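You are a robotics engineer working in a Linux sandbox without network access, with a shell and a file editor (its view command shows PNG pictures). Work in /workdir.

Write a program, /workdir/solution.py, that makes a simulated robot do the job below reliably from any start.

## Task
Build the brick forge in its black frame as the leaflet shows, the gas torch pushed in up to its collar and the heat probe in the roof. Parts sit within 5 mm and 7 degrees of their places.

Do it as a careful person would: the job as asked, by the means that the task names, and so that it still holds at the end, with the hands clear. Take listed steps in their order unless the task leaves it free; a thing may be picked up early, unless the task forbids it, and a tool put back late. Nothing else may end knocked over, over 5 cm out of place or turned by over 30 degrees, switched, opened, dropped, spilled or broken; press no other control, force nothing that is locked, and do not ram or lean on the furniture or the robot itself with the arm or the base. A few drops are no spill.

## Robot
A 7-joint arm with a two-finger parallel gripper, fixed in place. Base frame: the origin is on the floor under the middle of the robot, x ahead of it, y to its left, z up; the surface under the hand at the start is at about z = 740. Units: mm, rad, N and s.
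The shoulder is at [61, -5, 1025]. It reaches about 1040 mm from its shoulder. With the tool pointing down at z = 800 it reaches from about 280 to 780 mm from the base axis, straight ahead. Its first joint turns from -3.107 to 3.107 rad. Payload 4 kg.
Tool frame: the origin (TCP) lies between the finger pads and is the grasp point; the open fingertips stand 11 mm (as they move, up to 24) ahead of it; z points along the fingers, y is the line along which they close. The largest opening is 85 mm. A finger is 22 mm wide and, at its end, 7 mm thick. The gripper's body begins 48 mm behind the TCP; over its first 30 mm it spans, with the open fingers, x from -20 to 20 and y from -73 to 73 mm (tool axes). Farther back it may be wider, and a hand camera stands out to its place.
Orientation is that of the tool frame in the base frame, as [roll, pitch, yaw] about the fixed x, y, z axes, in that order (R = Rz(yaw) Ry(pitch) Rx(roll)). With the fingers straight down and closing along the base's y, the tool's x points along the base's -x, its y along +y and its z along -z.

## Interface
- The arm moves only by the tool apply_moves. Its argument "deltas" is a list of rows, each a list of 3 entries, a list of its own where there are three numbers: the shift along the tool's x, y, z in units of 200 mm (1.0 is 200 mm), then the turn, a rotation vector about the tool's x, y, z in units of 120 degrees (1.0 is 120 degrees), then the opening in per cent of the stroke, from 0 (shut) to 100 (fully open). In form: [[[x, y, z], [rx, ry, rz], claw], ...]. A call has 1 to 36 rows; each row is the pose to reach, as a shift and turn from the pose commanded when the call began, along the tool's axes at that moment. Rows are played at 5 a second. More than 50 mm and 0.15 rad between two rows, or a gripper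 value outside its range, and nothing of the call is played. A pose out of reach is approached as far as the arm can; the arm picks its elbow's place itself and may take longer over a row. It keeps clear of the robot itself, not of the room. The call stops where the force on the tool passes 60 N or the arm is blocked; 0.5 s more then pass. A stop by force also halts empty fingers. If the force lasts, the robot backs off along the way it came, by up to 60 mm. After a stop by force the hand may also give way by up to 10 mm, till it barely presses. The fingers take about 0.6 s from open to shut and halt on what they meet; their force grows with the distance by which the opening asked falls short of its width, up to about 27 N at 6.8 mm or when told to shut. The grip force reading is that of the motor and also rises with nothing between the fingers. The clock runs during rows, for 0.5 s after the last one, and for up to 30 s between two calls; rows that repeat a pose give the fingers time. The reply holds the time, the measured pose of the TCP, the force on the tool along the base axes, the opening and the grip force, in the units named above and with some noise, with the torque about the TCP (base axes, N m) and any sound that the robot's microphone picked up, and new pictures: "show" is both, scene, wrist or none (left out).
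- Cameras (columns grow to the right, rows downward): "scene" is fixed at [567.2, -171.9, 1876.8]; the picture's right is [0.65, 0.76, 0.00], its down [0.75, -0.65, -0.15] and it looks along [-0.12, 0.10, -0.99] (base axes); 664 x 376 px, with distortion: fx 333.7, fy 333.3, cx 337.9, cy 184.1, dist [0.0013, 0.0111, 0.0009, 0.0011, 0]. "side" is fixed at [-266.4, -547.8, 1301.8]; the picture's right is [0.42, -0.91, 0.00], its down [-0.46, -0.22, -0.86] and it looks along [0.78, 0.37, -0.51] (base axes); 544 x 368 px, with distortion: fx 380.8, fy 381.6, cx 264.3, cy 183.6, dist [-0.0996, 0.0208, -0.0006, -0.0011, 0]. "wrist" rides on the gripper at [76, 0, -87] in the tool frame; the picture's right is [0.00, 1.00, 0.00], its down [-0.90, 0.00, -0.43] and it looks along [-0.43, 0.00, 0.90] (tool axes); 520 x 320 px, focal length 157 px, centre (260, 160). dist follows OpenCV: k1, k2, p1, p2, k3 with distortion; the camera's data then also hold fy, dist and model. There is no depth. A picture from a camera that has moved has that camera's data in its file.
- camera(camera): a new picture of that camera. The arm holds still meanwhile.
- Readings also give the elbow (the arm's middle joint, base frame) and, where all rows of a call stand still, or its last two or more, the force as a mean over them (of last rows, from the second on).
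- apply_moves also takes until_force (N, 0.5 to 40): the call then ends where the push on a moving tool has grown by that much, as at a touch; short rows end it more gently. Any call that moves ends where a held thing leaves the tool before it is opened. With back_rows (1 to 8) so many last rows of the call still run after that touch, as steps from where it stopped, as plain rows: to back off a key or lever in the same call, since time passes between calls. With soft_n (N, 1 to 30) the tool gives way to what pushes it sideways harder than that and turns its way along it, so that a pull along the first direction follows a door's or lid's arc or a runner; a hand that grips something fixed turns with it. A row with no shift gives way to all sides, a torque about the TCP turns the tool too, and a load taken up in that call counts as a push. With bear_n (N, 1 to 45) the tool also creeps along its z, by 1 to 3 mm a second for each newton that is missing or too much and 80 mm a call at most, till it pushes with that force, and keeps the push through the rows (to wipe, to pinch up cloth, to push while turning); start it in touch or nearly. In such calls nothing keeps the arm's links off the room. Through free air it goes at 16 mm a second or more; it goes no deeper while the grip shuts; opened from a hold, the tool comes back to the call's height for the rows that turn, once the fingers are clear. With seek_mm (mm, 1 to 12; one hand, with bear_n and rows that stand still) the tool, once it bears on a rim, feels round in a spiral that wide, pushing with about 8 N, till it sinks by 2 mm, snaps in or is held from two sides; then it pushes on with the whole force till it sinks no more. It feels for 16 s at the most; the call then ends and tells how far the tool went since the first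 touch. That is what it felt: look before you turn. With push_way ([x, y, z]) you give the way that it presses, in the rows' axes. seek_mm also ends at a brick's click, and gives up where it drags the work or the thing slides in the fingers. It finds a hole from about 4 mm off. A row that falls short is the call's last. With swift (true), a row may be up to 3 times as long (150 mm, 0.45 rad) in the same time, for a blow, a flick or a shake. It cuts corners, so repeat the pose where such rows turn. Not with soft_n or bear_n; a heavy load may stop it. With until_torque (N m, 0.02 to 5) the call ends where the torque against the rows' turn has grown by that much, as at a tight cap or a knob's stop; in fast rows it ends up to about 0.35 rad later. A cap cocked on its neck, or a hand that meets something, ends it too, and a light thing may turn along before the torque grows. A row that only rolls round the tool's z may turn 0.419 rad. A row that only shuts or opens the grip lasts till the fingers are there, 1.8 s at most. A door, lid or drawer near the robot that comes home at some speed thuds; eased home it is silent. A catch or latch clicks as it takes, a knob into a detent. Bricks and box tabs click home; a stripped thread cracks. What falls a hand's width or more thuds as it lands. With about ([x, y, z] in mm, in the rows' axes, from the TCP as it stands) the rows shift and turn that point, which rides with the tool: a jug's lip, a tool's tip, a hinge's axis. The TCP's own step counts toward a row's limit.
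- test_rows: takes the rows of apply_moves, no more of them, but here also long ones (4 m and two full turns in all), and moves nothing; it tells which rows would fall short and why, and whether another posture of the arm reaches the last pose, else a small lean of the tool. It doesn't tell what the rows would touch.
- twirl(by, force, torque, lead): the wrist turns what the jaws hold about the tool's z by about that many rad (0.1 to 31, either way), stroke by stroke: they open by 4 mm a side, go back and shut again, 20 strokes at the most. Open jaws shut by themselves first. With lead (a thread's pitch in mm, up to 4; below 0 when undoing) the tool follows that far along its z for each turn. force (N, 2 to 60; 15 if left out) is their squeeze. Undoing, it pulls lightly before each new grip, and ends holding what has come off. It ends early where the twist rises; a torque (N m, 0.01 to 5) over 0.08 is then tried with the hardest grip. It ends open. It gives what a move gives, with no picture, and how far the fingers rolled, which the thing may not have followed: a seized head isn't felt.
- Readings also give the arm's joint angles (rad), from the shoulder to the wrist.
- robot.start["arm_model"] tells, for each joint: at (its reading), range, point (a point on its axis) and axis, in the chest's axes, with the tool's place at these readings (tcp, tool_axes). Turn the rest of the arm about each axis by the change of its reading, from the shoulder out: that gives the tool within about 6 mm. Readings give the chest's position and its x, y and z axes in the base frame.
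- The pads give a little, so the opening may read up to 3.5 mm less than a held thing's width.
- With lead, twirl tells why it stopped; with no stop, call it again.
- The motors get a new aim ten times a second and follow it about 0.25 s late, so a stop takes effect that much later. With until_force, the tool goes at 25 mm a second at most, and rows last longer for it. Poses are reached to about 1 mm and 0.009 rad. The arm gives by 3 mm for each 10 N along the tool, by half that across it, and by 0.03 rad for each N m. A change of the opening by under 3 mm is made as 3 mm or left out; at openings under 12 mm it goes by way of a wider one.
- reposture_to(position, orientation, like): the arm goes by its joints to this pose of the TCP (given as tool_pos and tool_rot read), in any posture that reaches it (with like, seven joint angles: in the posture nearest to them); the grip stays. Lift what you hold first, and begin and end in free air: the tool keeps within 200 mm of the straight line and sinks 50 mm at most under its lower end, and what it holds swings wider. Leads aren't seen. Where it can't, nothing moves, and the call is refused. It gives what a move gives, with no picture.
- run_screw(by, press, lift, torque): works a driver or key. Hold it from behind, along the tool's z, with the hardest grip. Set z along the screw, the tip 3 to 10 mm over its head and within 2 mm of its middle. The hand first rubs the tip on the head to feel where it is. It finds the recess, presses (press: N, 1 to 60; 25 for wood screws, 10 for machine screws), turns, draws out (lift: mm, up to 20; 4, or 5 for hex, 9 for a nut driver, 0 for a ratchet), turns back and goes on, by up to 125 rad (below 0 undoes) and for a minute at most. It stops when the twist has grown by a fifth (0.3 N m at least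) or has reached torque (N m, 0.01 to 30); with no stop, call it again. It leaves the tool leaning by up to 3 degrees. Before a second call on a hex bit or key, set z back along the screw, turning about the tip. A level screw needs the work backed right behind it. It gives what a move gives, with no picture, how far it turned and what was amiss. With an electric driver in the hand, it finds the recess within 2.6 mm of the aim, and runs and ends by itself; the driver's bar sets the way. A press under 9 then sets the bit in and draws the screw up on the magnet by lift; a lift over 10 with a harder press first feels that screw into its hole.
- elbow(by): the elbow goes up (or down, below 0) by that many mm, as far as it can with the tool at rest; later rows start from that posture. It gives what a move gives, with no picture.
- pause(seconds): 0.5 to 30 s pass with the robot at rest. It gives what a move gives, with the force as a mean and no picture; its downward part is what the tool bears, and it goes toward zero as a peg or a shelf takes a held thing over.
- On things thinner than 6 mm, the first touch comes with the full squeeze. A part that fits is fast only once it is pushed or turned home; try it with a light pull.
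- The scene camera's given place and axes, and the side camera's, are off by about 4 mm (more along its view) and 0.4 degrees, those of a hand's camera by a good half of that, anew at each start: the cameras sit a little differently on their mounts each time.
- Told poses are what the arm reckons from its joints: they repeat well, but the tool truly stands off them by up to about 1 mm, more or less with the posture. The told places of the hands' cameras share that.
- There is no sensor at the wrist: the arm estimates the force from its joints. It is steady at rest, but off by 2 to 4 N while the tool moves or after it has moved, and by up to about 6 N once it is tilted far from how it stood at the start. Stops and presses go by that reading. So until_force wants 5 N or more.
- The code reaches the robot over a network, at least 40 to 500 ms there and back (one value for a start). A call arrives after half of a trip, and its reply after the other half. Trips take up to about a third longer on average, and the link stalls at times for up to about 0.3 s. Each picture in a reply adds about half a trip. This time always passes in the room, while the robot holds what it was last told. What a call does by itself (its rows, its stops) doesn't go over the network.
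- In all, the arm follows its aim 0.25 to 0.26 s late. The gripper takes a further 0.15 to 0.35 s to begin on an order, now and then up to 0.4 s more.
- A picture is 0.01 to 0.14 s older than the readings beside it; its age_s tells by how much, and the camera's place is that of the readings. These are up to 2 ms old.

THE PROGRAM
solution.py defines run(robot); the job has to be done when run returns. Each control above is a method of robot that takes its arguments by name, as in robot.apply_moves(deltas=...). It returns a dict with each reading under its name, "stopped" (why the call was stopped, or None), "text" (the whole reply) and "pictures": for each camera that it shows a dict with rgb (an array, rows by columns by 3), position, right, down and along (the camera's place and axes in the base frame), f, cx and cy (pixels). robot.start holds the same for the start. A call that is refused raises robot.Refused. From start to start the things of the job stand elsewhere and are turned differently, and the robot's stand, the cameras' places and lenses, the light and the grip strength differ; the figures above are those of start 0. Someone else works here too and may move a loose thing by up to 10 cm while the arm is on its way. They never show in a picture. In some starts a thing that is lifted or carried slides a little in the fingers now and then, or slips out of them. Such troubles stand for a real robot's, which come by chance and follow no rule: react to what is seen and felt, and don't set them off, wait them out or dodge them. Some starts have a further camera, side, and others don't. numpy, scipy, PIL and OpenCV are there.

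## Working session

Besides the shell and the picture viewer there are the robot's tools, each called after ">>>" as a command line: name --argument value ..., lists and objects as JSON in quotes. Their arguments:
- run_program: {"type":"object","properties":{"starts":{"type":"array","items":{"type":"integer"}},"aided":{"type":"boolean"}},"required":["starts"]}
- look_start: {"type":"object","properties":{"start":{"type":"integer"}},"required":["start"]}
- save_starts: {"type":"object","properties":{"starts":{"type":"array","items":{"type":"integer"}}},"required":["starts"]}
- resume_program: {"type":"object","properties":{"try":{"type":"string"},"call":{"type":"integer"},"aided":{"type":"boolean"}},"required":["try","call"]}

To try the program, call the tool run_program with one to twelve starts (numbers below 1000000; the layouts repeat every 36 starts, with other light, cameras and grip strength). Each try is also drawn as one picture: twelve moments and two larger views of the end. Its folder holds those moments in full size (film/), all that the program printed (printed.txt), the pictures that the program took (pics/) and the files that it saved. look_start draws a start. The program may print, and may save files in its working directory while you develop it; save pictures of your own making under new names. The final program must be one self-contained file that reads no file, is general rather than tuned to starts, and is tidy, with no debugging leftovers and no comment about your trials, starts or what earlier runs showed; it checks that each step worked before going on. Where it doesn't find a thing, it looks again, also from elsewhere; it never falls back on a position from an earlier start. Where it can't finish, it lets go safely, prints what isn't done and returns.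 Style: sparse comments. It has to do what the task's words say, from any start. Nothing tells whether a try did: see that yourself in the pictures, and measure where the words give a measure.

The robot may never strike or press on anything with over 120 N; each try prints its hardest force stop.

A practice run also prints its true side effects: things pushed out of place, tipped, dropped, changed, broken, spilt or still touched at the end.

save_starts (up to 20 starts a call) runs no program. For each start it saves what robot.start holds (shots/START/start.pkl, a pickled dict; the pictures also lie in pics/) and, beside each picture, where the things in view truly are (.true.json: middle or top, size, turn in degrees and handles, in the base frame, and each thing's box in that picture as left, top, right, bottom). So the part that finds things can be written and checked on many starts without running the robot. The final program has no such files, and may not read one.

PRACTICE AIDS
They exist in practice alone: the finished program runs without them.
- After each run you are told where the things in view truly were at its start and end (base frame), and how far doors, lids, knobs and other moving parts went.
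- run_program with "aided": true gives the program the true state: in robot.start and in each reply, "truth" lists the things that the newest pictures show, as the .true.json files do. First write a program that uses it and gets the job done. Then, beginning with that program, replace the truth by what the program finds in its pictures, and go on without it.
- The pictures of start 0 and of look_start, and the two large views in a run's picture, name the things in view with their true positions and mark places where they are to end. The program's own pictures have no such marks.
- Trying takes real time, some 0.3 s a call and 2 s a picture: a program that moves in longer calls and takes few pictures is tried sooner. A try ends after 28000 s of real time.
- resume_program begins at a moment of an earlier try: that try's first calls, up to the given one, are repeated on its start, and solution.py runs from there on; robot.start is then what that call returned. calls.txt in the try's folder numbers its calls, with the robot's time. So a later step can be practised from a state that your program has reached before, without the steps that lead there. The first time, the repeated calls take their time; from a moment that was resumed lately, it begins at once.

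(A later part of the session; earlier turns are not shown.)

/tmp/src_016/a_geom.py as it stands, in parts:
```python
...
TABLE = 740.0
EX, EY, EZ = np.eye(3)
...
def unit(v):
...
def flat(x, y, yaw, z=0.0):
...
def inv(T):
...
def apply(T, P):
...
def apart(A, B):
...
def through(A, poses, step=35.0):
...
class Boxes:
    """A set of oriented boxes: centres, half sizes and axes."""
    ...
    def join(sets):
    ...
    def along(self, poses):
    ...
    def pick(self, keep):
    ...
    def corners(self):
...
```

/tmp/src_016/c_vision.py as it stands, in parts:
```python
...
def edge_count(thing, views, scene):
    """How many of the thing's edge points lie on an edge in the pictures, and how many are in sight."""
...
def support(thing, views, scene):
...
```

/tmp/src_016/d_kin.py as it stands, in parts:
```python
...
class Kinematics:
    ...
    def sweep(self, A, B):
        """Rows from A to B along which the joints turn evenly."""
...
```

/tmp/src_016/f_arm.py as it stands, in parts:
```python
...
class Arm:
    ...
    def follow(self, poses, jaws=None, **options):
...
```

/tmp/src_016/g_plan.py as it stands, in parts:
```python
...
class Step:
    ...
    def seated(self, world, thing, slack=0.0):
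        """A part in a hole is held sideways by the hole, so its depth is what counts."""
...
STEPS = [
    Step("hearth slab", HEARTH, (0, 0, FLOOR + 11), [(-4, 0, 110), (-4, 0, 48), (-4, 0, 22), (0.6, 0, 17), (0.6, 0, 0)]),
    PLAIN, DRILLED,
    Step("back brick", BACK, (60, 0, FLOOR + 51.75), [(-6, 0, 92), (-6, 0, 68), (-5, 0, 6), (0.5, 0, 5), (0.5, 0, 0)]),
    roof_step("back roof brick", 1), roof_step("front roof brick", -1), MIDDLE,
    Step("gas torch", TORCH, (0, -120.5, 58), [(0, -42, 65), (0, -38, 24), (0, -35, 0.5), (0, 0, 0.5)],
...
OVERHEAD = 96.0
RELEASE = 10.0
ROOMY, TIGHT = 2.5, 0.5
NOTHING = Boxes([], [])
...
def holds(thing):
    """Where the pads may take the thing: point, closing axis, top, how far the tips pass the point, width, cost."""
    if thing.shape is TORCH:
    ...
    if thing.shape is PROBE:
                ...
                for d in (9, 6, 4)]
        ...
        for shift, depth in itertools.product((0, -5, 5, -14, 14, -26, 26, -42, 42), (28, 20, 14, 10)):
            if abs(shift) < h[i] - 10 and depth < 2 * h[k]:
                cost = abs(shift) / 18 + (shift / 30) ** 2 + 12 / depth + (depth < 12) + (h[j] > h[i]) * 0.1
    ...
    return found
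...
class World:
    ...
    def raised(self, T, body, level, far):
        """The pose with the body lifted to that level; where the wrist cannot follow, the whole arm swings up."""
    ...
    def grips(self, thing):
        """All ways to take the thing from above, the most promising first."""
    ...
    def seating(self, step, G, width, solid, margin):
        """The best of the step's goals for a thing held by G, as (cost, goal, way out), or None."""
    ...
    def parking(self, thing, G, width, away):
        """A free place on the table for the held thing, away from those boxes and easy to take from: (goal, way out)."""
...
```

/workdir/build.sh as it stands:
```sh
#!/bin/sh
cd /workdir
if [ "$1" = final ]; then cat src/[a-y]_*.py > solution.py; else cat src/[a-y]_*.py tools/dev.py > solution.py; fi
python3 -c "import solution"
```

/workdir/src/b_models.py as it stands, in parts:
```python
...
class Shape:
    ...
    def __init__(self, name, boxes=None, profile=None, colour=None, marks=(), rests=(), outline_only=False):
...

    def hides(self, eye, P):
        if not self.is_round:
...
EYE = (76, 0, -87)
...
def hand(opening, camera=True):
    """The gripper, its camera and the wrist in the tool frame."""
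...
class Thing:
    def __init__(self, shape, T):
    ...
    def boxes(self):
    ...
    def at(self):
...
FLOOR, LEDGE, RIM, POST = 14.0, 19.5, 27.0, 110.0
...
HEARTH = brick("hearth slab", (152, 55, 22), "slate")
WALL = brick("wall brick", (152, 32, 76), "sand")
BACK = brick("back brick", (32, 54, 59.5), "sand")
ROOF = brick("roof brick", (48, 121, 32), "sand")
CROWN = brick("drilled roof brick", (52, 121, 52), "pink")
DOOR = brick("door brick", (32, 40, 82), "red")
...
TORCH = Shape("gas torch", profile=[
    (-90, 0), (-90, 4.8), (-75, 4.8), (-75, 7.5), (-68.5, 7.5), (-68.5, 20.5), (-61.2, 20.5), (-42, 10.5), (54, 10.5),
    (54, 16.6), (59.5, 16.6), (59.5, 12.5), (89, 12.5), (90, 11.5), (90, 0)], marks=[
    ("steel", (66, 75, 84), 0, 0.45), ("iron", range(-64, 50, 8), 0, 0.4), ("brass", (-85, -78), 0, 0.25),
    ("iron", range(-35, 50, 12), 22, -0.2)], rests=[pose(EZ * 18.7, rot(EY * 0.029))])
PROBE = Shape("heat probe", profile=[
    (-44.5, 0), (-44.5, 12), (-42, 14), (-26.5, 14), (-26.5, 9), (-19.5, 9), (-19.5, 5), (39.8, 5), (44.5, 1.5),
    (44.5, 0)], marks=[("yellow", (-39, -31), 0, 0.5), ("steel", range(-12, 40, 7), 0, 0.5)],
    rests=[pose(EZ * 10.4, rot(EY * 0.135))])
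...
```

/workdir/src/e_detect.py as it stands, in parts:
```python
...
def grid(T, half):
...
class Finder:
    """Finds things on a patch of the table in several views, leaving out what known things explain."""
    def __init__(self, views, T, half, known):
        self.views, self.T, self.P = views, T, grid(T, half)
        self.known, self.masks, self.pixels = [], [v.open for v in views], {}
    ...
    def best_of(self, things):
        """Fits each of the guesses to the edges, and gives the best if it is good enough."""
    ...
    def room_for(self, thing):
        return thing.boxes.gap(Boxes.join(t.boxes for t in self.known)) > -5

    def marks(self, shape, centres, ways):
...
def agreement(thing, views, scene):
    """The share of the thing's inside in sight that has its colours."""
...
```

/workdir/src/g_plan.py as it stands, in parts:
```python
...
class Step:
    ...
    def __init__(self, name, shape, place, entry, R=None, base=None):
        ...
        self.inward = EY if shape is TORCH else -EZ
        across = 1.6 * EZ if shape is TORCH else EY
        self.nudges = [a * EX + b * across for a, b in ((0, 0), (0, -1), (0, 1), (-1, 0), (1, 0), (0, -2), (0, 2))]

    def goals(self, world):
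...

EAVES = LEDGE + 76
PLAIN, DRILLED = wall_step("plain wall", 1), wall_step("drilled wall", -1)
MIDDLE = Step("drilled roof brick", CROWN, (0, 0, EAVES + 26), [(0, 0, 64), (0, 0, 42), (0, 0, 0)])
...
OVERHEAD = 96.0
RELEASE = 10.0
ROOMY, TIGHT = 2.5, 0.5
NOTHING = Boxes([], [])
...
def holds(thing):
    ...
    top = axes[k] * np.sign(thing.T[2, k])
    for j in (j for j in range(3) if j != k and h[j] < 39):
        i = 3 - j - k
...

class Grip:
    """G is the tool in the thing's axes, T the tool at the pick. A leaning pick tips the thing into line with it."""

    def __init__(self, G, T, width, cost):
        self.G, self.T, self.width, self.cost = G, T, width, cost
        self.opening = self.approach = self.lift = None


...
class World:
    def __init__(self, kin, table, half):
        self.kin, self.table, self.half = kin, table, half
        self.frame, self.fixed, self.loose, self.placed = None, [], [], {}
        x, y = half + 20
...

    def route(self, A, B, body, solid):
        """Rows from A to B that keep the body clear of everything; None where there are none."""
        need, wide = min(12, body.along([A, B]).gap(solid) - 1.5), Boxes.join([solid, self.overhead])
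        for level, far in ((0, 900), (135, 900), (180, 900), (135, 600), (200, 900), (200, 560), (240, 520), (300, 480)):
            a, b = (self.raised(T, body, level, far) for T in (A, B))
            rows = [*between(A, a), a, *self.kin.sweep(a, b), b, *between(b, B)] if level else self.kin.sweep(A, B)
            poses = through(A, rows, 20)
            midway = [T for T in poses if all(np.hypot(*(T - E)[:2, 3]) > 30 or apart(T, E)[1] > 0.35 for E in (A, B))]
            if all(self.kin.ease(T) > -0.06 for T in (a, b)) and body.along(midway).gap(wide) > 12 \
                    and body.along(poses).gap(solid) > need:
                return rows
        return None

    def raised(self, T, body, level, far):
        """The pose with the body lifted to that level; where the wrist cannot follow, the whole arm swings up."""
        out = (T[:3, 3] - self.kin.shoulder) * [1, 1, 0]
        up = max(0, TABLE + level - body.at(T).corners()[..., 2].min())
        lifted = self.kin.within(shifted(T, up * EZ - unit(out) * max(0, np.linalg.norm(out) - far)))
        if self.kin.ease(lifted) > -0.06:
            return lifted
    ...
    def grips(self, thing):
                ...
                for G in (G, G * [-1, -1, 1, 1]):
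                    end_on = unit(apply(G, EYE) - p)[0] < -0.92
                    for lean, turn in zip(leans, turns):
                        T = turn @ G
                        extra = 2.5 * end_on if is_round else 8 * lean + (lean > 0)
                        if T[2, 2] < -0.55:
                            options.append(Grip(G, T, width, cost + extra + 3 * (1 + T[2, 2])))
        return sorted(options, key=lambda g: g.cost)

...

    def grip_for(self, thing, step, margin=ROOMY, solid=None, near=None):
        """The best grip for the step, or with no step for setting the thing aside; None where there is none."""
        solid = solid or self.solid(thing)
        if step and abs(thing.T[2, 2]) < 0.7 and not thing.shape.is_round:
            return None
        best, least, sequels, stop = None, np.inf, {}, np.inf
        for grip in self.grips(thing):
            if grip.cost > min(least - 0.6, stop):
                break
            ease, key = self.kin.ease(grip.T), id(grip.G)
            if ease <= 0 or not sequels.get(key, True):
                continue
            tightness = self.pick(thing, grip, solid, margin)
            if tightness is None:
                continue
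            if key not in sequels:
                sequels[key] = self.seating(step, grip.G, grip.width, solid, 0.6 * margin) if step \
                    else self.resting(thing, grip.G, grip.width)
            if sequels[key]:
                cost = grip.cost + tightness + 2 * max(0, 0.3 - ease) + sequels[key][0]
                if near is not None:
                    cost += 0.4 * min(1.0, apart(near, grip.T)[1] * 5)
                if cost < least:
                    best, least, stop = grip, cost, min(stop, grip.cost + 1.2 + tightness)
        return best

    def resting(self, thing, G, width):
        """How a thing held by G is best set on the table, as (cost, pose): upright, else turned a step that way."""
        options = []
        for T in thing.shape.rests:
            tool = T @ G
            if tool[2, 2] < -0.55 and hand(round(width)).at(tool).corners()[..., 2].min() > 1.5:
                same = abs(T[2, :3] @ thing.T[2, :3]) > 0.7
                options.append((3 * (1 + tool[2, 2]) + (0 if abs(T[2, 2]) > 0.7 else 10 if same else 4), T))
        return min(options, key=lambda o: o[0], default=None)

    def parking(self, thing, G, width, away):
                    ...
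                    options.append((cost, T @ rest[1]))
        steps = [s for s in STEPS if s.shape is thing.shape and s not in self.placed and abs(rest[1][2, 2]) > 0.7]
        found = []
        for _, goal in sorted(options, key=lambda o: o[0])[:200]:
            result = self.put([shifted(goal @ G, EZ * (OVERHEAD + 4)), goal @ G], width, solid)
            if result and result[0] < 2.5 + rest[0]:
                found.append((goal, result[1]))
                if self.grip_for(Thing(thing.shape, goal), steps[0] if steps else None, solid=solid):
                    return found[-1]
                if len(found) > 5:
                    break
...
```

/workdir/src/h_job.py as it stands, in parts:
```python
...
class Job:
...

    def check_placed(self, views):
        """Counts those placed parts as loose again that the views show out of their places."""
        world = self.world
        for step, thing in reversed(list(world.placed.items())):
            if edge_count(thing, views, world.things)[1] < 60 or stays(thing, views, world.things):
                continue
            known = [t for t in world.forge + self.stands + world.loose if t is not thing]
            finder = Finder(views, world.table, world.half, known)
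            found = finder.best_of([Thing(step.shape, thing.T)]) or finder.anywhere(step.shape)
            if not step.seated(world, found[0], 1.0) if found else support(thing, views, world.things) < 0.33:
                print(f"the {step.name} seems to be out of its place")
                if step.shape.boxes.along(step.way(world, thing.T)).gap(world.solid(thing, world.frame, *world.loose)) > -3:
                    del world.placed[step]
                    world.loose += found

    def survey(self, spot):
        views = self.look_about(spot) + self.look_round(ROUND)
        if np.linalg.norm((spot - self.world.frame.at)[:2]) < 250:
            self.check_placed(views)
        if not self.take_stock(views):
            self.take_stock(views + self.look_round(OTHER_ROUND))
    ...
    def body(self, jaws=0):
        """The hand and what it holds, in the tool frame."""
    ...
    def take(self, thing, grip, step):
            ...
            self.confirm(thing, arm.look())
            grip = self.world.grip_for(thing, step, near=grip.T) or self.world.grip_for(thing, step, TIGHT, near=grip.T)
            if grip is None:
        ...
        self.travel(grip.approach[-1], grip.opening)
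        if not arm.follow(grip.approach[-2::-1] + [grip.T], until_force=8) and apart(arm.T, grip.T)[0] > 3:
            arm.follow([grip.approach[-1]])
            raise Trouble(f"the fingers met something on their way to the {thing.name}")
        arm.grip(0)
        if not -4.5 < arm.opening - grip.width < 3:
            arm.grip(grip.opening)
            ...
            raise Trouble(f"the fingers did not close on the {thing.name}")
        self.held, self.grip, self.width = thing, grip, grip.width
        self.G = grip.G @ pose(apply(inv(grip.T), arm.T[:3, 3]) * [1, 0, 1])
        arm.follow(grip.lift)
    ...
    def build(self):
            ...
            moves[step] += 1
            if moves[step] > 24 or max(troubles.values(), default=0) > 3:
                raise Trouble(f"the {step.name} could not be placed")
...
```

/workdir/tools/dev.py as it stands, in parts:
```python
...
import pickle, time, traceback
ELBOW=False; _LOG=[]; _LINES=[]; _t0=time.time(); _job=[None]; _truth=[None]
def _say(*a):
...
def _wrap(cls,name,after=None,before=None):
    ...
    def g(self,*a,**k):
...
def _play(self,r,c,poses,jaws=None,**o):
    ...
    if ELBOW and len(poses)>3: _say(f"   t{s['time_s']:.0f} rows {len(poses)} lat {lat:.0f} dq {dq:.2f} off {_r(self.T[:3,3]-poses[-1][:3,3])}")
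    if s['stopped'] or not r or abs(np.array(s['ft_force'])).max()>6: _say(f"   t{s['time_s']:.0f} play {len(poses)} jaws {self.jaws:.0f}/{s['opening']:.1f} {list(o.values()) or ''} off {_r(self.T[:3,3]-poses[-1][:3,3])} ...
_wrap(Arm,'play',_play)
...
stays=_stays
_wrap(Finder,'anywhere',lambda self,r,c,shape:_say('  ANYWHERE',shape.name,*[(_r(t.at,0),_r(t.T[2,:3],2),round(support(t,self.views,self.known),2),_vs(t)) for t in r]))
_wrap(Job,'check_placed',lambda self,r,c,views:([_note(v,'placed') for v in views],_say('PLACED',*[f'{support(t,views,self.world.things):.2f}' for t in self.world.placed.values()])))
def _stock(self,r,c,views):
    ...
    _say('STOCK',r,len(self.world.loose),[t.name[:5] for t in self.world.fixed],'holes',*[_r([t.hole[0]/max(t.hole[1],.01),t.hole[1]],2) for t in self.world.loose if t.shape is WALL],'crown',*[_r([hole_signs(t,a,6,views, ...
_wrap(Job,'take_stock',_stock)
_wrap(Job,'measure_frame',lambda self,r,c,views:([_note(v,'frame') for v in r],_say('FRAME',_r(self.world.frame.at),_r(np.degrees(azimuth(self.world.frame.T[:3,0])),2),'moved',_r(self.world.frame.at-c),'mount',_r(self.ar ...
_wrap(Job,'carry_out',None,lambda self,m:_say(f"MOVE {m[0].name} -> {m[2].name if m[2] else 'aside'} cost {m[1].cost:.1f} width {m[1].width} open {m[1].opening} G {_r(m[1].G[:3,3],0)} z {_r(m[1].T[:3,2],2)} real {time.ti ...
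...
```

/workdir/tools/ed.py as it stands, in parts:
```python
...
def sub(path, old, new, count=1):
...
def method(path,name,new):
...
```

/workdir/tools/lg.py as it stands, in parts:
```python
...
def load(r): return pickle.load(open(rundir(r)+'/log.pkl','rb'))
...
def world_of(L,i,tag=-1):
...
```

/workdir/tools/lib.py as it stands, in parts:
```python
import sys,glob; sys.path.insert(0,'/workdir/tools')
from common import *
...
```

View /tmp/s.png

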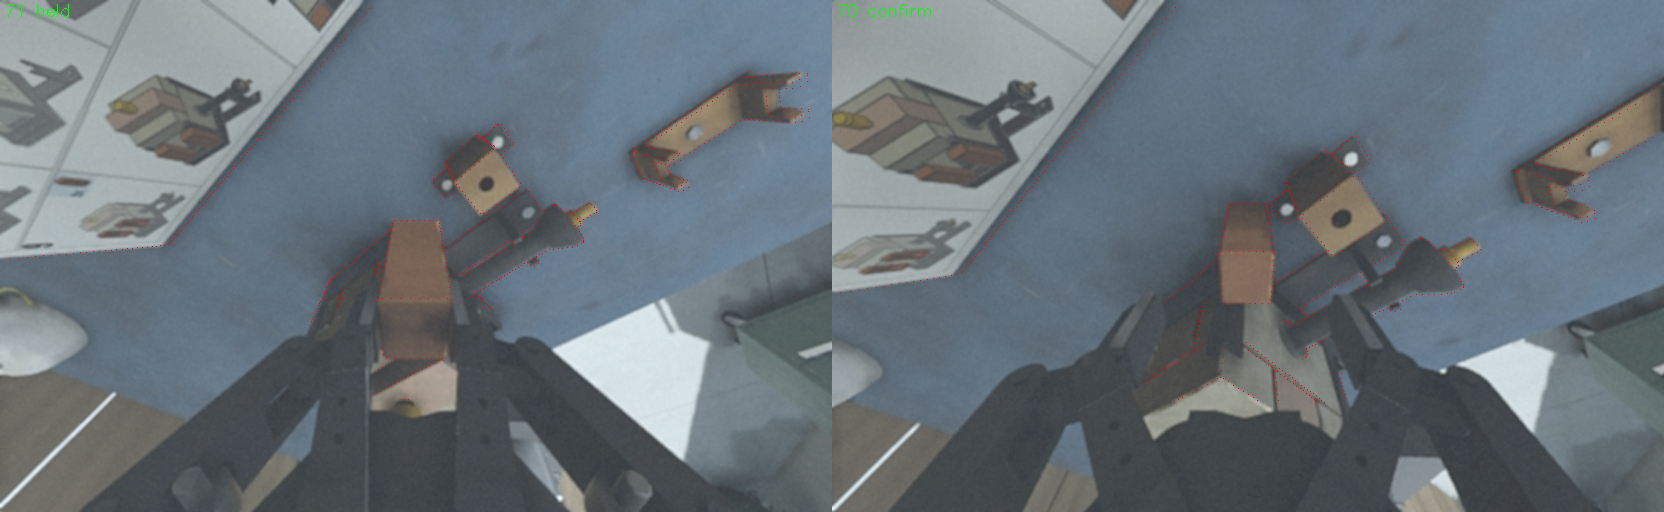

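```bash
cd /workdir/tools; cat > /tmp/e.py <<'EOF'
import sys; sys.path.insert(0,'/workdir/tools')
from ed import *
# nudges
sub(G,'''        across = 1.6 * EZ if shape is TORCH else EY
        self.nudges = [a * EX + b * across for a, b in ((0, 0), (0, -1), (0, 1), (-1, 0), (1, 0), (0, -2), (0, 2))]
''','''        across, size = EZ if shape is TORCH else EY, 3.0 if shape is PROBE else 1.4
        self.nudges = [size * (a * EX + b * across) for a, b in NUDGES]
''')
sub(G,'''EAVES = LEDGE + 76
''','''NUDGES = ((0, 0), (0, -1), (0, 1), (-1, 0), (1, 0), (0, -2), (0, 2))
EAVES = LEDGE + 76
''')
# climb
method(G,'route','''
    def route(self, A, B, body, solid):
        """Rows from A to B that keep the body clear of everything; None where there are none."""
        need, wide = min(12, body.along([A, B]).gap(solid) - 1.5), Boxes.join([solid, self.overhead])
        for level, far in ((0, 900), (135, 900), (180, 900), (135, 600), (200, 900), (200, 560), (240, 520), (300, 480)):
            up, down = (self.climb(T, body, level, far) for T in (A, B))
            rows = through(A, up) + self.kin.sweep(up[-1], down[-1]) + through(down[-1], down[::-1] + [B])
            poses = through(A, rows, 20)
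            midway = [T for T in poses if all(np.hypot(*(T - E)[:2, 3]) > 30 or apart(T, E)[1] > 0.35 for E in (A, B))]
            if all(self.kin.ease(T) > -0.06 for T in (up[-1], down[-1])) and body.along(midway).gap(wide) > 12 \\
                    and body.along(poses).gap(solid) > need:
                return rows
        return None

    def climb(self, T, body, level, far):
        """Poses that lift the body to that level, as straight as the arm can, and then draw it in."""
        levels = np.arange(body.at(T).corners()[..., 2].min() - TABLE + 33, level + 32, 33).clip(max=level)
        return [self.raised(T, body, h, 900) for h in levels] + [self.raised(T, body, level, far)]
''')
# attitude
sub(G,'''class Grip:''','''def turns_needed(shape, T):
    """How many quarter turns in the hand, each about the line along which the fingers close, set a brick upright."""
    k = np.abs(T[2, :3]).argmax()
    return 0 if shape.is_round or k == 2 else 1 if shape.boxes.h[0][1 - k] < WIDEST / 2 else 2


class Grip:''')
sub(G,"if j != k and h[j] < 39):","if j != k and h[j] < WIDEST / 2):")
sub(G,"RELEASE = 10.0\n","WIDEST, RELEASE = 78.0, 10.0\n")
sub(G,'''    def __init__(self, G, T, width, cost):
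        self.G, self.T, self.width, self.cost = G, T, width, cost
        self.opening = self.approach = self.lift = None
''','''    def __init__(self, G, T, width, cost, lean):
        self.G, self.T, self.width, self.cost, self.lean = G, T, width, cost, lean
        self.opening = self.approach = self.lift = None
''')
sub(G,'''                    end_on = unit(apply(G, EYE) - p)[0] < -0.92
                    for lean, turn in zip(leans, turns):
                        T = turn @ G
                        extra = 2.5 * end_on if is_round else 8 * lean + (lean > 0)
                        if T[2, 2] < -0.55:
                            options.append(Grip(G, T, width, cost + extra + 3 * (1 + T[2, 2])))
''','''                    base = cost + 2.5 * thing.shape.end_on(apply(G, EYE))
                    for lean, turn in zip(leans, turns):
                        T, lean = turn @ G, 0 if is_round else lean
                        if T[2, 2] < -0.55:
                            options.append(Grip(G, T, width, base + 8 * lean + (lean > 0) + 3 * (1 + T[2, 2]), lean))
''')
sub(B,'''    def hides(self, eye, P):''','''    def end_on(self, eye):
        """Whether the eye looks along a long shape, so that its end hides the rest."""
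        if self.is_round:
            return unit(eye - EX * self.profile[0, 0] * 0.8)[0] < -0.92
        half = self.boxes.h[0]
        return half.max() > 50 and np.delete(np.abs(eye) - half, half.argmax()).max() < 20

    def hides(self, eye, P):''')
method(G,'grip_for','''
    def grip_for(self, thing, step, margin=ROOMY, solid=None, near=None):
        """The best grip for the step, or with no step for setting the thing aside; None where there is none."""
        solid = solid or self.solid(thing)
        if step and turns_needed(thing.shape, thing.T):
            return None
        best, least, sequels, stop = None, np.inf, {}, np.inf
        for grip in self.grips(thing):
            if grip.cost > min(least - 0.6, stop):
                break
            ease, key = self.kin.ease(grip.T), id(grip.G)
            if not step and key not in sequels:
                sequels[key] = self.resting(thing, grip.G, grip.width)
            if ease <= 0 or not sequels.get(key, True) or grip.cost + sequels.get(key, [0])[0] > least:
                continue
            tightness = self.pick(thing, grip, solid, margin)
            if tightness is None:
                continue
            if key not in sequels:
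                sequels[key] = self.seating(step, grip.G, grip.width, solid, 0.6 * margin)
            if sequels[key]:
                failures = sum(np.less(apart(T, grip.T), (12, 0.2)).all() for T in self.failed)
                cost = grip.cost + tightness + 2 * max(0, 0.3 - ease) + sequels[key][0] + 2 * failures
                if near is not None:
                    cost += 0.4 * min(1.0, apart(near, grip.T)[1] * 5)
                if cost < least:
                    best, least = grip, cost
                    stop = min(stop, grip.cost + 1.2 + tightness) if step and not failures else stop
        return best
''')
sub(G,"self.frame, self.fixed, self.loose, self.placed = None, [], [], {}","self.frame, self.fixed, self.loose, self.placed, self.failed = None, [], [], {}, []")
method(G,'resting','''
    def resting(self, thing, G, width):
        """How a thing held by G is best set on the table, as (cost, pose): upright, else turned a step that way."""
        options, aim = [], max(turns_needed(thing.shape, thing.T) - 1, 0)
        for T in thing.shape.rests:
            tool = T @ G
            if tool[2, 2] < -0.55 and hand(round(width)).at(tool).corners()[..., 2].min() > 1.5:
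                options.append((3 * (1 + tool[2, 2]) + 10 * (turns_needed(thing.shape, T) - aim), T))
        return min(options, key=lambda o: o[0], default=None)
''')
sub(G,'''        steps = [s for s in STEPS if s.shape is thing.shape and s not in self.placed and abs(rest[1][2, 2]) > 0.7]
        found = []
''','''        turns = turns_needed(thing.shape, rest[1])
        step = next((s for s in self.undone if s.shape is thing.shape and not turns), None)
        found = []
''')
sub(G,'''            if result and result[0] < 2.5 + rest[0]:
                found.append((goal, result[1]))
                if self.grip_for(Thing(thing.shape, goal), steps[0] if steps else None, solid=solid):
                    return found[-1]
''','''            if result and result[0] < 2.5 + 3 * (1 + (rest[1] @ G)[2, 2]):
                found.append((goal, result[1]))
                twin = Thing(thing.shape, goal)
                grip = self.grip_for(twin, step, solid=solid)
                if grip and (step or self.resting(twin, grip.G, grip.width)[0] < 5):
                    return found[-1]
''')
# job
sub(H,'''        if not arm.follow(grip.approach[-2::-1] + [grip.T], until_force=8) and apart(arm.T, grip.T)[0] > 3:
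''','''        self.world.failed.append(grip.T)
        if not arm.follow(grip.approach[-2::-1] + [grip.T], until_force=8) and apart(arm.T, grip.T)[0] > 3:
''')
sub(H,"if not -4.5 < arm.opening - grip.width < 3:","if not -4.5 < arm.opening - grip.width < 3 + 60 * grip.lean:")
sub(H,'''        self.held, self.grip, self.width = thing, grip, grip.width
''','''        self.world.failed.pop()
        self.held, self.grip, self.width = thing, grip, grip.width
''')
method(H,'check_placed','''
    def check_placed(self, views):
        """Counts those placed parts as loose again that the views show out of their places."""
        world = self.world
        for step, thing in reversed(list(world.placed.items())):
            if edge_count(thing, views, world.things)[1] < 60 or stays(thing, views, world.things):
                continue
            others, edges = [t for t in world.things if t is not thing], support(thing, views, world.things)
            found = Finder(views, world.table, world.half, others).best_of([Thing(step.shape, thing.T)])
            if found:
                displaced = not step.seated(world, found[0], 1.0) and support(found[0], views, others) > edges + 0.15
            else:
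                displaced = edges < 0.3 or edges + agreement(thing, views, others) < 0.95
            if displaced:
                print(f"the {step.name} seems to be out of its place")
                way = step.shape.boxes.along(step.way(world, thing.T))
                if way.gap(world.solid(thing, world.frame, *world.loose)) > -3:
                    del world.placed[step]
                    world.loose += found
''')
sub(H,"if moves[step] > 24 or max(troubles.values(), default=0) > 3:","if moves[step] > 30 or max(troubles.values(), default=0) > 6:")
sub(E,'''        return thing.boxes.gap(Boxes.join(t.boxes for t in self.known)) > -5
''','''        """Whether the thing can lie there: over the table, in nothing else, and not in mid-air."""
        gap = thing.boxes.gap(Boxes.join(t.boxes for t in self.known))
        over = (np.abs(apply(inv(self.T), thing.at)[:2]) < self.half).all()
        return over and gap > -5 and (gap < 5 or thing.boxes.corners()[..., 2].min() < TABLE + 60)
''')
sub(E,"self.views, self.T, self.P = views, T, grid(T, half)","self.views, self.T, self.half, self.P = views, T, half, grid(T, half)")
sub('tools/dev.py',"if s['stopped'] or not r or abs","if s['stopped'] or not r or (jaws==0 and _job[0].held is None and abs(s['opening']-_w[0])>1.5) or abs")
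sub('tools/dev.py',"_truth=[None]","_truth=[None]; _w=[0]")
sub('tools/dev.py',"_wrap(Job,'take_stock',_stock)","_wrap(Job,'take_stock',_stock)\n_wrap(Job,'take',None,lambda self,t,g,s:_w.__setitem__(0,g.width))")
EOF
python3 /tmp/e.py; cd /workdir; ./build.sh final; cd tools; cat > r2.py <<'EOF'
from lg import *
import time
L=load('016_start12'); w,v,t,n=world_of(L,71,'held')
G=n['G']; body=Boxes.join([hand(round(n['width'])),t.shape.boxes.at(inv(G))])
goal,out=w.parking(t,G,n['width'],NOTHING)
B=w.raised(goal@G,body,OVERHEAD+4,900); r=w.route(v.tool,B,body,w.solid(t)); print(r and len(r))
if r: print([round(apart(a,b)[0]) for a,b in zip([v.tool]+r,r)])
L=load('016_start13'); w,v,t,n=world_of(L,92,'confirm')
for shape in (WALL,HEARTH,ROOF,CROWN,DOOR,BACK):
  for rest in shape.rests[1:3]:
    t=min((x for x in w.loose if x.shape in (WALL,HEARTH,ROOF,CROWN,DOOR,BACK)),key=lambda x:np.linalg.norm(x.at-[489,292,756])) if shape is WALL and rest is WALL.rests[1] else t
    t.shape=shape; t.T=flat(489,292,0.4)@rest
    for k in range(4):
        n=turns_needed(shape,t.T)
        if not n: break
        t0=time.time(); g=w.grip_for(t,None); t1=time.time(); t.T=g.T@inv(g.G)
        goal,out=w.parking(t,g.G,g.width,NOTHING)
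        print(shape.name,n,'->',turns_needed(shape,goal),'w',g.width,'G',g.G[:3,3].round(0),'cost',round(g.cost,1),'z',g.T[2,2].round(2),(goal@g.G)[2,2].round(2),goal[:3,3].round(0),f'{t1-t0:.1f}s {time.time()-t1:.1f}s'); t.T=goal
EOF
python3 r2.py
```

```text
20
[34, 18, 18, 18, 0, 42, 42, 42, 42, 42, 42, 42, 42, 42, 42, 0, 0, 14, 33, 33]
wall brick 2 -> 1 w 76.0 G [-22.  15.   0.] cost 3.7 z -0.8 -0.61 [435. 309. 816.] 1.6s 1.0s
wall brick 1 -> 0 w 32.0 G [70.  0.  6.] cost 3.9 z -0.78 -0.61 [507. 291. 778.] 0.7s 0.3s
wall brick 1 -> 0 w 32.0 G [-70.   0.  -6.] cost 1.0 z -0.8 -0.61 [507. 291. 778.] 0.3s 0.3s
hearth slab 2 -> 1 w 22.0 G [-33.  29.   0.] cost 5.5 z -0.8 -0.61 [435. 309. 816.] 1.5s 4.4s
hearth slab 1 -> 1 w 22.0 G [72.  0.  0.] cost 0.4 z -1.0 -1.0 [435. 309. 816.] 0.7s 4.4s
hearth slab 1 -> 1 w 22.0 G [72.  0.  0.] cost 0.4 z -1.0 -1.0 [435. 309. 816.] 0.7s 4.4s
hearth slab 1 -> 1 w 22.0 G [72.  0.  0.] cost 0.4 z -1.0 -1.0 [435. 309. 816.] 0.7s 4.5s
hearth slab 1 -> 1 w 22.0 G [-72.   0.   0.] cost 0.4 z -1.0 -1.0 [435. 309. 816.] 0.7s 4.5s
hearth slab 1 -> 1 w 22.0 G [-72.   0.   0.] cost 0.4 z -1.0 -1.0 [435. 309. 816.] 0.6s 4.5s
hearth slab 1 -> 1 w 22.0 G [-72.   0.   0.] cost 0.4 z -1.0 -1.0 [435. 309. 816.] 0.7s 4.4s
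hearth slab 1 -> 1 w 22.0 G [-72.   0.   0.] cost 0.4 z -1.0 -1.0 [435. 309. 816.] 0.6s 4.4s
roof brick 1 -> 0 w 48.0 G [  0.  52. -10.] cost 1.7 z -0.7 -0.72 [471. 309. 756.] 0.3s 0.3s
roof brick 2 -> 1 w 32.0 G [-18.  -6.   0.] cost 1.0 z -0.8 -0.61 [435. 309. 800.] 0.3s 0.5s
roof brick 1 -> 0 w 48.0 G [  0. -52.  10.] cost 1.7 z -0.7 -0.72 [453. 309. 756.] 0.3s 0.3s
drilled roof brick 1 -> 0 w 52.0 G [ 0. 51.  5.] cost 1.3 z -0.7 -0.72 [471. 309. 766.] 0.3s 0.3s
drilled roof brick 2 -> 1 w 52.0 G [-17.  -4.   0.] cost 1.0 z -0.8 -0.61 [435. 309. 800.] 0.2s 0.5s
drilled roof brick 1 -> 0 w 52.0 G [  0. -51.   5.] cost 1.3 z -0.7 -0.72 [453. 309. 766.] 0.3s 0.3s
door brick 1 -> 0 w 32.0 G [ 0. 14. -6.] cost 1.0 z -0.8 -0.61 [435. 309. 781.] 0.3s 2.4s
door brick 1 -> 0 w 40.0 G [-21.  -0. -17.] cost 5.9 z -0.79 -0.61 [435. 309. 781.] 1.5s 2.0s
back brick 1 -> 0 w 32.0 G [ 0. 20. -7.] cost 1.3 z -0.7 -0.72 [435. 309. 770.] 0.4s 0.3s
back brick 1 -> 1 w 54.0 G [-8.  0.  0.] cost 0.4 z -1.0 -1.0 [435. 309. 756.] 1.9s 0.6s
back brick 1 -> 0 w 54.0 G [-14.   0.   6.] cost 1.2 z -0.8 -0.61 [435. 309. 770.] 0.4s 0.3s
```

```bash
cd /workdir/tools; python3 - <<'EOF'
from ed import *
sub(G,"if abs(shift) < h[i] - 10 and depth < 2 * h[k]:","if abs(shift) < max(h[i] - 10, 6) and depth < 2 * h[k]:")
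EOF
cd /workdir; ./build.sh final; cd tools; python3 r2.py | grep hearth; cd ..; ./build.sh
```

```text
hearth slab 2 -> 1 w 22.0 G [-33.  29.   0.] cost 5.5 z -0.8 -0.61 [435. 309. 816.] 1.6s 0.9s
hearth slab 1 -> 0 w 55.0 G [79.  0. 13.] cost 4.7 z -0.78 -0.61 [525. 309. 751.] 0.6s 0.3s
hearth slab 1 -> 0 w 55.0 G [-79.  -0. -13.] cost 1.9 z -0.8 -0.61 [525. 309. 751.] 0.3s 0.3s
```

>>> run_program --starts '[6,3,13,8,9,11,15,18,19,27]' --aided true

```text
start 6: the program ran to its end; ended at 541 s after 289 calls; force stops 0; side effects: none; picture: runs/017_start6/film.png
truly, at the start (base frame, mm): hearth slab middle [214.0, 725.0, 751.0], turned -65.0 degrees; plain wall brick middle [413.0, 575.0, 778.0], turned -13.0 degrees; drilled wall brick middle [304.0, 659.0, 778.0], turned -27.0 degrees; back brick middle [370.0, 189.0, 770.0], turned -37.0 degrees; roof brick middle [216.0, 505.0, 756.0], turned -85.0 degrees; door brick middle [268.0, 357.0, 781.0], turned 92.0 degrees; roof brick middle [667.0, -74.0, 756.0], turned -148.0 degrees; door brick middle [481.0, 59.0, 781.0], turned 1.0 degrees; drilled roof brick middle [605.0, 419.0, 766.0], turned 119.0 degrees; gas torch middle [679.0, 92.0, 776.0], turned -45.0 degrees; heat probe middle [504.0, 164.0, 750.0], turned -71.0 degrees
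truly, at the end (base frame, mm): hearth slab middle [471.0, 344.0, 765.0], turned -45.0 degrees; plain wall brick middle [439.0, 375.0, 798.0], turned -45.0 degrees; drilled wall brick middle [502.0, 311.0, 798.0], turned -45.0 degrees; back brick middle [513.0, 387.0, 806.0], turned -45.0 degrees; roof brick middle [508.0, 380.0, 852.0], turned 135.0 degrees; door brick middle [374.0, 303.0, 795.0], turned 135.0 degrees; roof brick middle [433.0, 305.0, 852.0], turned -45.0 degrees; door brick middle [431.0, 246.0, 795.0], turned 135.0 degrees; drilled roof brick middle [471.0, 343.0, 862.0], turned 135.0 degrees; gas torch middle [555.0, 257.0, 798.0], turned -45.0 degrees; heat probe middle [470.0, 342.0, 868.0], turned -92.0 degrees; leaflet middle [728.0, 543.0, 873.0], turned -47.0 degrees
heat probe: the heat probe is not where it was
the forge is built

start 3: the program ran to its end; ended at 568 s after 268 calls; force stops 0; side effects: none; picture: runs/017_start3/film.png
truly, at the start (base frame, mm): hearth slab middle [554.0, 402.0, 751.0], turned -69.0 degrees; plain wall brick middle [731.0, 499.0, 778.0], turned 26.0 degrees; drilled wall brick middle [608.0, 556.0, 778.0], turned 2.0 degrees; back brick middle [701.0, 350.0, 770.0], turned 132.0 degrees; roof brick middle [468.0, 568.0, 756.0], turned -135.0 degrees; door brick middle [382.0, -68.0, 781.0], turned 143.0 degrees; roof brick middle [486.0, -205.0, 756.0], turned 124.0 degrees; door brick middle [538.0, 140.0, 781.0], turned -92.0 degrees; drilled roof brick middle [616.0, -3.0, 766.0], turned -25.0 degrees; gas torch middle [753.0, 130.0, 759.0], turned 82.0 degrees; heat probe middle [682.0, 175.0, 750.0], turned 31.0 degrees
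truly, at the end (base frame, mm): hearth slab middle [576.0, 260.0, 765.0], turned -90.0 degrees; plain wall brick middle [575.0, 305.0, 798.0], turned 90.0 degrees; drilled wall brick middle [576.0, 215.0, 798.0], turned 90.0 degrees; back brick middle [636.0, 261.0, 806.0], turned -89.0 degrees; roof brick middle [628.0, 260.0, 852.0], turned 90.0 degrees; door brick middle [478.0, 300.0, 795.0], turned -90.0 degrees; roof brick middle [522.0, 261.0, 852.0], turned 90.0 degrees; door brick middle [478.0, 220.0, 795.0], turned -90.0 degrees; drilled roof brick middle [575.0, 259.0, 862.0], turned 90.0 degrees; gas torch middle [576.0, 138.0, 798.0], turned -90.0 degrees; heat probe middle [576.0, 258.0, 868.0], turned 146.0 degrees
the forge is built

start 13: the program ran to its end; ended at 701 s after 354 calls; force stops 0; side effects: none; picture: runs/017_start13/film.png
truly, at the start (base frame, mm): hearth slab middle [625.0, 111.0, 751.0], turned 167.0 degrees; plain wall brick middle [333.0, 204.0, 778.0], turned 24.0 degrees; drilled wall brick middle [476.0, 453.0, 778.0], turned 128.0 degrees; back brick middle [477.0, 172.0, 770.0], turned -96.0 degrees; roof brick middle [323.0, 410.0, 756.0], turned 34.0 degrees; door brick middle [301.0, 89.0, 781.0], turned 15.0 degrees; roof brick middle [322.0, -344.0, 756.0], turned -1.0 degrees; door brick middle [323.0, -194.0, 781.0], turned -2.0 degrees; drilled roof brick middle [571.0, -360.0, 766.0], turned -124.0 degrees; gas torch middle [499.0, -85.0, 759.0], turned -169.0 degrees; heat probe middle [618.0, -245.0, 750.0], turned 102.0 degrees
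truly, at the end (base frame, mm): hearth slab middle [476.0, 11.0, 765.0], turned -90.0 degrees; plain wall brick middle [476.0, 55.0, 798.0], turned 90.0 degrees; drilled wall brick middle [476.0, -35.0, 798.0], turned 90.0 degrees; back brick middle [536.0, 10.0, 806.0], turned 90.0 degrees; roof brick middle [423.0, 11.0, 852.0], turned -90.0 degrees; door brick middle [379.0, 52.0, 795.0], turned 90.0 degrees; roof brick middle [528.0, 10.0, 852.0], turned 90.0 degrees; door brick middle [379.0, -30.0, 795.0], turned -90.0 degrees; drilled roof brick middle [477.0, 10.0, 862.0], turned -90.0 degrees; gas torch middle [476.0, -112.0, 798.0], turned -90.0 degrees; heat probe middle [478.0, 11.0, 868.0], turned -9.0 degrees; leaflet middle [809.0, -53.0, 873.0], turned -88.0 degrees
back roof brick: the roof brick has slipped out of the fingers
drilled roof brick: the drilled roof brick has slipped out of the fingers
the forge is built

start 8: the program ran to its end; ended at 542 s after 256 calls; force stops 0; side effects: none; picture: runs/017_start8/film.png
truly, at the start (base frame, mm): hearth slab middle [622.0, 257.0, 751.0], turned 25.0 degrees; plain wall brick middle [609.0, 532.0, 778.0], turned -108.0 degrees; drilled wall brick middle [471.0, 442.0, 778.0], turned 94.0 degrees; back brick middle [404.0, 533.0, 770.0], turned -101.0 degrees; roof brick middle [324.0, 610.0, 756.0], turned -109.0 degrees; door brick middle [617.0, 76.0, 781.0], turned 141.0 degrees; roof brick middle [345.0, 155.0, 756.0], turned 141.0 degrees; door brick middle [302.0, 395.0, 781.0], turned 173.0 degrees; drilled roof brick middle [579.0, -112.0, 766.0], turned 151.0 degrees; gas torch middle [467.0, 4.0, 759.0], turned -172.0 degrees; heat probe middle [434.0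, -120.0, 750.0], turned 122.0 degrees; work gloves middle [785.0, -152.0, 753.0], turned -81.0 degrees
truly, at the end (base frame, mm): hearth slab middle [475.0, 311.0, 765.0], turned 90.0 degrees; plain wall brick middle [475.0, 356.0, 798.0], turned -90.0 degrees; drilled wall brick middle [475.0, 265.0, 798.0], turned 90.0 degrees; back brick middle [535.0, 311.0, 806.0], turned 91.0 degrees; roof brick middle [423.0, 310.0, 852.0], turned 90.0 degrees; door brick middle [379.0, 270.0, 795.0], turned -90.0 degrees; roof brick middle [528.0, 311.0, 852.0], turned 90.0 degrees; door brick middle [378.0, 350.0, 795.0], turned -90.0 degrees; drilled roof brick middle [475.0, 310.0, 862.0], turned 90.0 degrees; gas torch middle [475.0, 188.0, 798.0], turned -90.0 degrees; heat probe middle [475.0, 310.0, 868.0], turned -170.0 degrees; leaflet middle [797.0, 265.0, 873.0], turned -91.0 degrees
front roof brick: the fingers met something on their way to the roof brick
the forge is built

start 9: the program ran to its end; ended at 522 s after 261 calls; force stops 0; side effects: none; picture: runs/017_start9/film.png
truly, at the start (base frame, mm): hearth slab middle [602.0, 383.0, 751.0], turned -92.0 degrees; plain wall brick middle [645.0, 496.0, 778.0], turned -114.0 degrees; drilled wall brick middle [594.0, 620.0, 778.0], turned -67.0 degrees; back brick middle [713.0, 225.0, 770.0], turned -163.0 degrees; roof brick middle [404.0, 422.0, 756.0], turned -82.0 degrees; door brick middle [405.0, 46.0, 781.0], turned 93.0 degrees; roof brick middle [423.0, -190.0, 756.0], turned 44.0 degrees; door brick middle [478.0, 330.0, 781.0], turned 153.0 degrees; drilled roof brick middle [728.0, 146.0, 766.0], turned -175.0 degrees; gas torch middle [548.0, 26.0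, 759.0], turned -4.0 degrees; heat probe middle [498.0, 82.0, 750.0], turned 19.0 degrees
truly, at the end (base frame, mm): hearth slab middle [575.0, 210.0, 765.0], turned 90.0 degrees; plain wall brick middle [576.0, 255.0, 798.0], turned 90.0 degrees; drilled wall brick middle [575.0, 165.0, 798.0], turned 90.0 degrees; back brick middle [636.0, 210.0, 806.0], turned -90.0 degrees; roof brick middle [628.0, 211.0, 852.0], turned -90.0 degrees; door brick middle [477.0, 170.0, 795.0], turned -90.0 degrees; roof brick middle [522.0, 211.0, 852.0], turned -90.0 degrees; door brick middle [477.0, 251.0, 795.0], turned -90.0 degrees; drilled roof brick middle [574.0, 211.0, 862.0], turned -90.0 degrees; gas torch middle [575.0, 89.0, 798.0], turned -90.0 degrees; heat probe middle [574.0, 211.0, 868.0], turned 158.0 degrees
the forge is built

start 11: the program ran to its end; ended at 593 s after 270 calls; force stops 0; side effects: none; picture: runs/017_start11/film.png
truly, at the start (base frame, mm): hearth slab middle [404.0, 208.0, 751.0], turned 19.0 degrees; plain wall brick middle [673.0, 288.0, 778.0], turned -34.0 degrees; drilled wall brick middle [670.0, 427.0, 778.0], turned 80.0 degrees; back brick middle [391.0, 74.0, 770.0], turned 163.0 degrees; roof brick middle [486.0, 377.0, 756.0], turned -93.0 degrees; door brick middle [655.0, -131.0, 781.0], turned 58.0 degrees; roof brick middle [391.0, -285.0, 756.0], turned -108.0 degrees; door brick middle [736.0, -156.0, 781.0], turned 150.0 degrees; drilled roof brick middle [725.0, 74.0, 766.0], turned -86.0 degrees; gas torch middle [491.0, -229.0, 759.0], turned -79.0 degrees; heat probe middle [740.0, -42.0, 750.0], turned -57.0 degrees
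truly, at the end (base frame, mm): hearth slab middle [576.0, 110.0, 765.0], turned 90.0 degrees; plain wall brick middle [575.0, 155.0, 798.0], turned 90.0 degrees; drilled wall brick middle [576.0, 65.0, 798.0], turned 90.0 degrees; back brick middle [636.0, 111.0, 806.0], turned 90.0 degrees; roof brick middle [628.0, 110.0, 852.0], turned -90.0 degrees; door brick middle [479.0, 150.0, 795.0], turned 90.0 degrees; roof brick middle [523.0, 110.0, 852.0], turned 90.0 degrees; door brick middle [479.0, 69.0, 795.0], turned 90.0 degrees; drilled roof brick middle [576.0, 110.0, 862.0], turned -90.0 degrees; gas torch middle [576.0, -12.0, 798.0], turned -90.0 degrees; heat probe middle [576.0, 110.0, 868.0], turned 149.0 degrees; leaflet middle [890.0, 83.0, 873.0], turned -90.0 degrees
right door: something new lies near the door brick
the forge is built

start 15: the program ran to its end; ended at 879 s after 420 calls; force stops 0; side effects: none; picture: runs/017_start15/film.png
truly, at the start (base frame, mm): hearth slab middle [540.0, 424.0, 751.0], turned 126.0 degrees; plain wall brick middle [577.0, 645.0, 778.0], turned -90.0 degrees; drilled wall brick middle [611.0, 563.0, 778.0], turned 113.0 degrees; back brick middle [351.0, 470.0, 770.0], turned 20.0 degrees; roof brick middle [418.0, 588.0, 756.0], turned 42.0 degrees; door brick middle [664.0, 153.0, 781.0], turned -3.0 degrees; roof brick middle [384.0, -122.0, 756.0], turned -66.0 degrees; door brick middle [639.0, -65.0, 781.0], turned 176.0 degrees; drilled roof brick middle [600.0, -167.0, 766.0], turned 146.0 degrees; gas torch middle [420.0, 220.0, 777.0], turned -159.0 degrees; heat probe middle [423.0, 28.0, 750.0], turned -44.0 degrees
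truly, at the end (base frame, mm): hearth slab middle [526.0, 210.0, 765.0], turned 90.0 degrees; plain wall brick middle [526.0, 255.0, 798.0], turned -90.0 degrees; drilled wall brick middle [526.0, 165.0, 798.0], turned -90.0 degrees; back brick middle [582.0, 211.0, 806.0], turned -87.0 degrees; roof brick middle [473.0, 211.0, 852.0], turned 90.0 degrees; door brick middle [644.0, 238.0, 756.0], turned -4.0 degrees; roof brick middle [575.0, 211.0, 852.0], turned -91.0 degrees; door brick middle [639.0, -65.0, 781.0], turned 176.0 degrees; drilled roof brick middle [525.0, 211.0, 862.0], turned -91.0 degrees; gas torch middle [526.0, 89.0, 798.0], turned -90.0 degrees; heat probe middle [525.0, 211.0, 868.0], turned 157.0 degrees
plain wall: the wall brick is not where it was
drilled wall: the wall brick has slipped out of the fingers
left door: the door brick has slipped out of the fingers
left door: the left door cannot be reached
left door: the left door cannot be reached
left door: the left door cannot be reached
left door: the left door cannot be reached
left door: the left door cannot be reached
left door: the left door cannot be reached
left door: the left door cannot be reached
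stopped: the left door could not be placed
not done: left door, right door

start 18: the program ran to its end; ended at 488 s after 250 calls; force stops 0; side effects: none; picture: runs/017_start18/film.png
truly, at the start (base frame, mm): hearth slab middle [696.0, -337.0, 751.0], turned -38.0 degrees; plain wall brick middle [676.0, -98.0, 778.0], turned 38.0 degrees; drilled wall brick middle [850.0, -29.0, 778.0], turned 170.0 degrees; back brick middle [359.0, -187.0, 770.0], turned 72.0 degrees; roof brick middle [695.0, 45.0, 756.0], turned -47.0 degrees; door brick middle [460.0, -87.0, 781.0], turned 72.0 degrees; roof brick middle [378.0, -269.0, 756.0], turned 45.0 degrees; door brick middle [288.0, -325.0, 781.0], turned -67.0 degrees; drilled roof brick middle [560.0, -464.0, 766.0], turned -134.0 degrees; gas torch middle [339.0, -431.0, 776.0], turned -135.0 degrees; heat probe middle [415.0, -514.0, 750.0], turned 106.0 degrees
truly, at the end (base frame, mm): hearth slab middle [592.0, -223.0, 765.0], turned 45.0 degrees; plain wall brick middle [622.0, -192.0, 798.0], turned 45.0 degrees; drilled wall brick middle [559.0, -255.0, 798.0], turned -135.0 degrees; back brick middle [634.0, -266.0, 806.0], turned -135.0 degrees; roof brick middle [553.0, -185.0, 852.0], turned -135.0 degrees; door brick middle [551.0, -126.0, 795.0], turned -135.0 degrees; roof brick middle [628.0, -260.0, 852.0], turned 45.0 degrees; door brick middle [494.0, -183.0, 795.0], turned 45.0 degrees; drilled roof brick middle [591.0, -223.0, 862.0], turned -135.0 degrees; gas torch middle [505.0, -309.0, 798.0], turned -135.0 degrees; heat probe middle [591.0, -222.0, 868.0], turned 168.0 degrees
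the forge is built

start 19: the program ran to its end; ended at 525 s after 261 calls; force stops 0; side effects: none; picture: runs/017_start19/film.png
truly, at the start (base frame, mm): hearth slab middle [580.0, 289.0, 751.0], turned -80.0 degrees; plain wall brick middle [440.0, 268.0, 778.0], turned 20.0 degrees; drilled wall brick middle [767.0, 508.0, 778.0], turned -18.0 degrees; back brick middle [779.0, 124.0, 770.0], turned -112.0 degrees; roof brick middle [527.0, 427.0, 756.0], turned -6.0 degrees; door brick middle [749.0, 283.0, 781.0], turned -64.0 degrees; roof brick middle [760.0, -86.0, 756.0], turned -137.0 degrees; door brick middle [440.0, 93.0, 781.0], turned 37.0 degrees; drilled roof brick middle [480.0, -23.0, 766.0], turned -2.0 degrees; gas torch middle [500.0, -242.0, 759.0], turned -79.0 degrees; heat probe middle [595.0, 71.0, 753.0], turned 71.0 degrees
truly, at the end (base frame, mm): hearth slab middle [625.0, 160.0, 765.0], turned -90.0 degrees; plain wall brick middle [625.0, 206.0, 798.0], turned 90.0 degrees; drilled wall brick middle [626.0, 115.0, 798.0], turned -90.0 degrees; back brick middle [685.0, 160.0, 806.0], turned 90.0 degrees; roof brick middle [573.0, 161.0, 852.0], turned -90.0 degrees; door brick middle [529.0, 121.0, 795.0], turned -90.0 degrees; roof brick middle [678.0, 160.0, 852.0], turned 90.0 degrees; door brick middle [528.0, 202.0, 795.0], turned -90.0 degrees; drilled roof brick middle [625.0, 160.0, 862.0], turned -90.0 degrees; gas torch middle [626.0, 39.0, 798.0], turned -90.0 degrees; heat probe middle [625.0, 161.0, 868.0], turned -143.0 degrees
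drilled wall: something new lies near the wall brick
the forge is built

start 27: the program ran to its end; ended at 706 s after 337 calls; force stops 0; side effects: none; picture: runs/017_start27/film.png
truly, at the start (base frame, mm): hearth slab middle [713.0, -79.0, 751.0], turned -100.0 degrees; plain wall brick middle [444.0, 69.0, 778.0], turned 52.0 degrees; drilled wall brick middle [718.0, 150.0, 778.0], turned -28.0 degrees; back brick middle [464.0, -343.0, 770.0], turned -111.0 degrees; roof brick middle [424.0, 206.0, 756.0], turned 163.0 degrees; door brick middle [567.0, -30.0, 781.0], turned 87.0 degrees; roof brick middle [436.0, -433.0, 756.0], turned 7.0 degrees; door brick middle [451.0, -30.0, 781.0], turned -78.0 degrees; drilled roof brick middle [704.0, -452.0, 766.0], turned -154.0 degrees; gas torch middle [545.0, -515.0, 776.0], turned -90.0 degrees; heat probe middle [553.0, -325.0, 753.0], turned 111.0 degrees
truly, at the end (base frame, mm): hearth slab middle [575.0, -189.0, 765.0], turned -90.0 degrees; plain wall brick middle [576.0, -144.0, 798.0], turned 90.0 degrees; drilled wall brick middle [575.0, -233.0, 798.0], turned 90.0 degrees; back brick middle [635.0, -189.0, 806.0], turned 90.0 degrees; roof brick middle [523.0, -189.0, 852.0], turned 90.0 degrees; door brick middle [567.0, -30.0, 781.0], turned 87.0 degrees; roof brick middle [628.0, -189.0, 852.0], turned -90.0 degrees; door brick middle [451.0, -30.0, 781.0], turned -78.0 degrees; drilled roof brick middle [575.0, -188.0, 862.0], turned 90.0 degrees; gas torch middle [576.0, -310.0, 798.0], turned -90.0 degrees; heat probe middle [553.0, -325.0, 753.0], turned 111.0 degrees
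drilled roof brick: something new lies near the drilled roof brick
heat probe: the heat probe cannot be reached
heat probe: the heat probe cannot be reached
heat probe: the heat probe cannot be reached
heat probe: the heat probe cannot be reached
heat probe: the heat probe cannot be reached
heat probe: the heat probe cannot be reached
heat probe: the heat probe cannot be reached
stopped: the heat probe could not be placed
not done: heat probe, left door, right door
```

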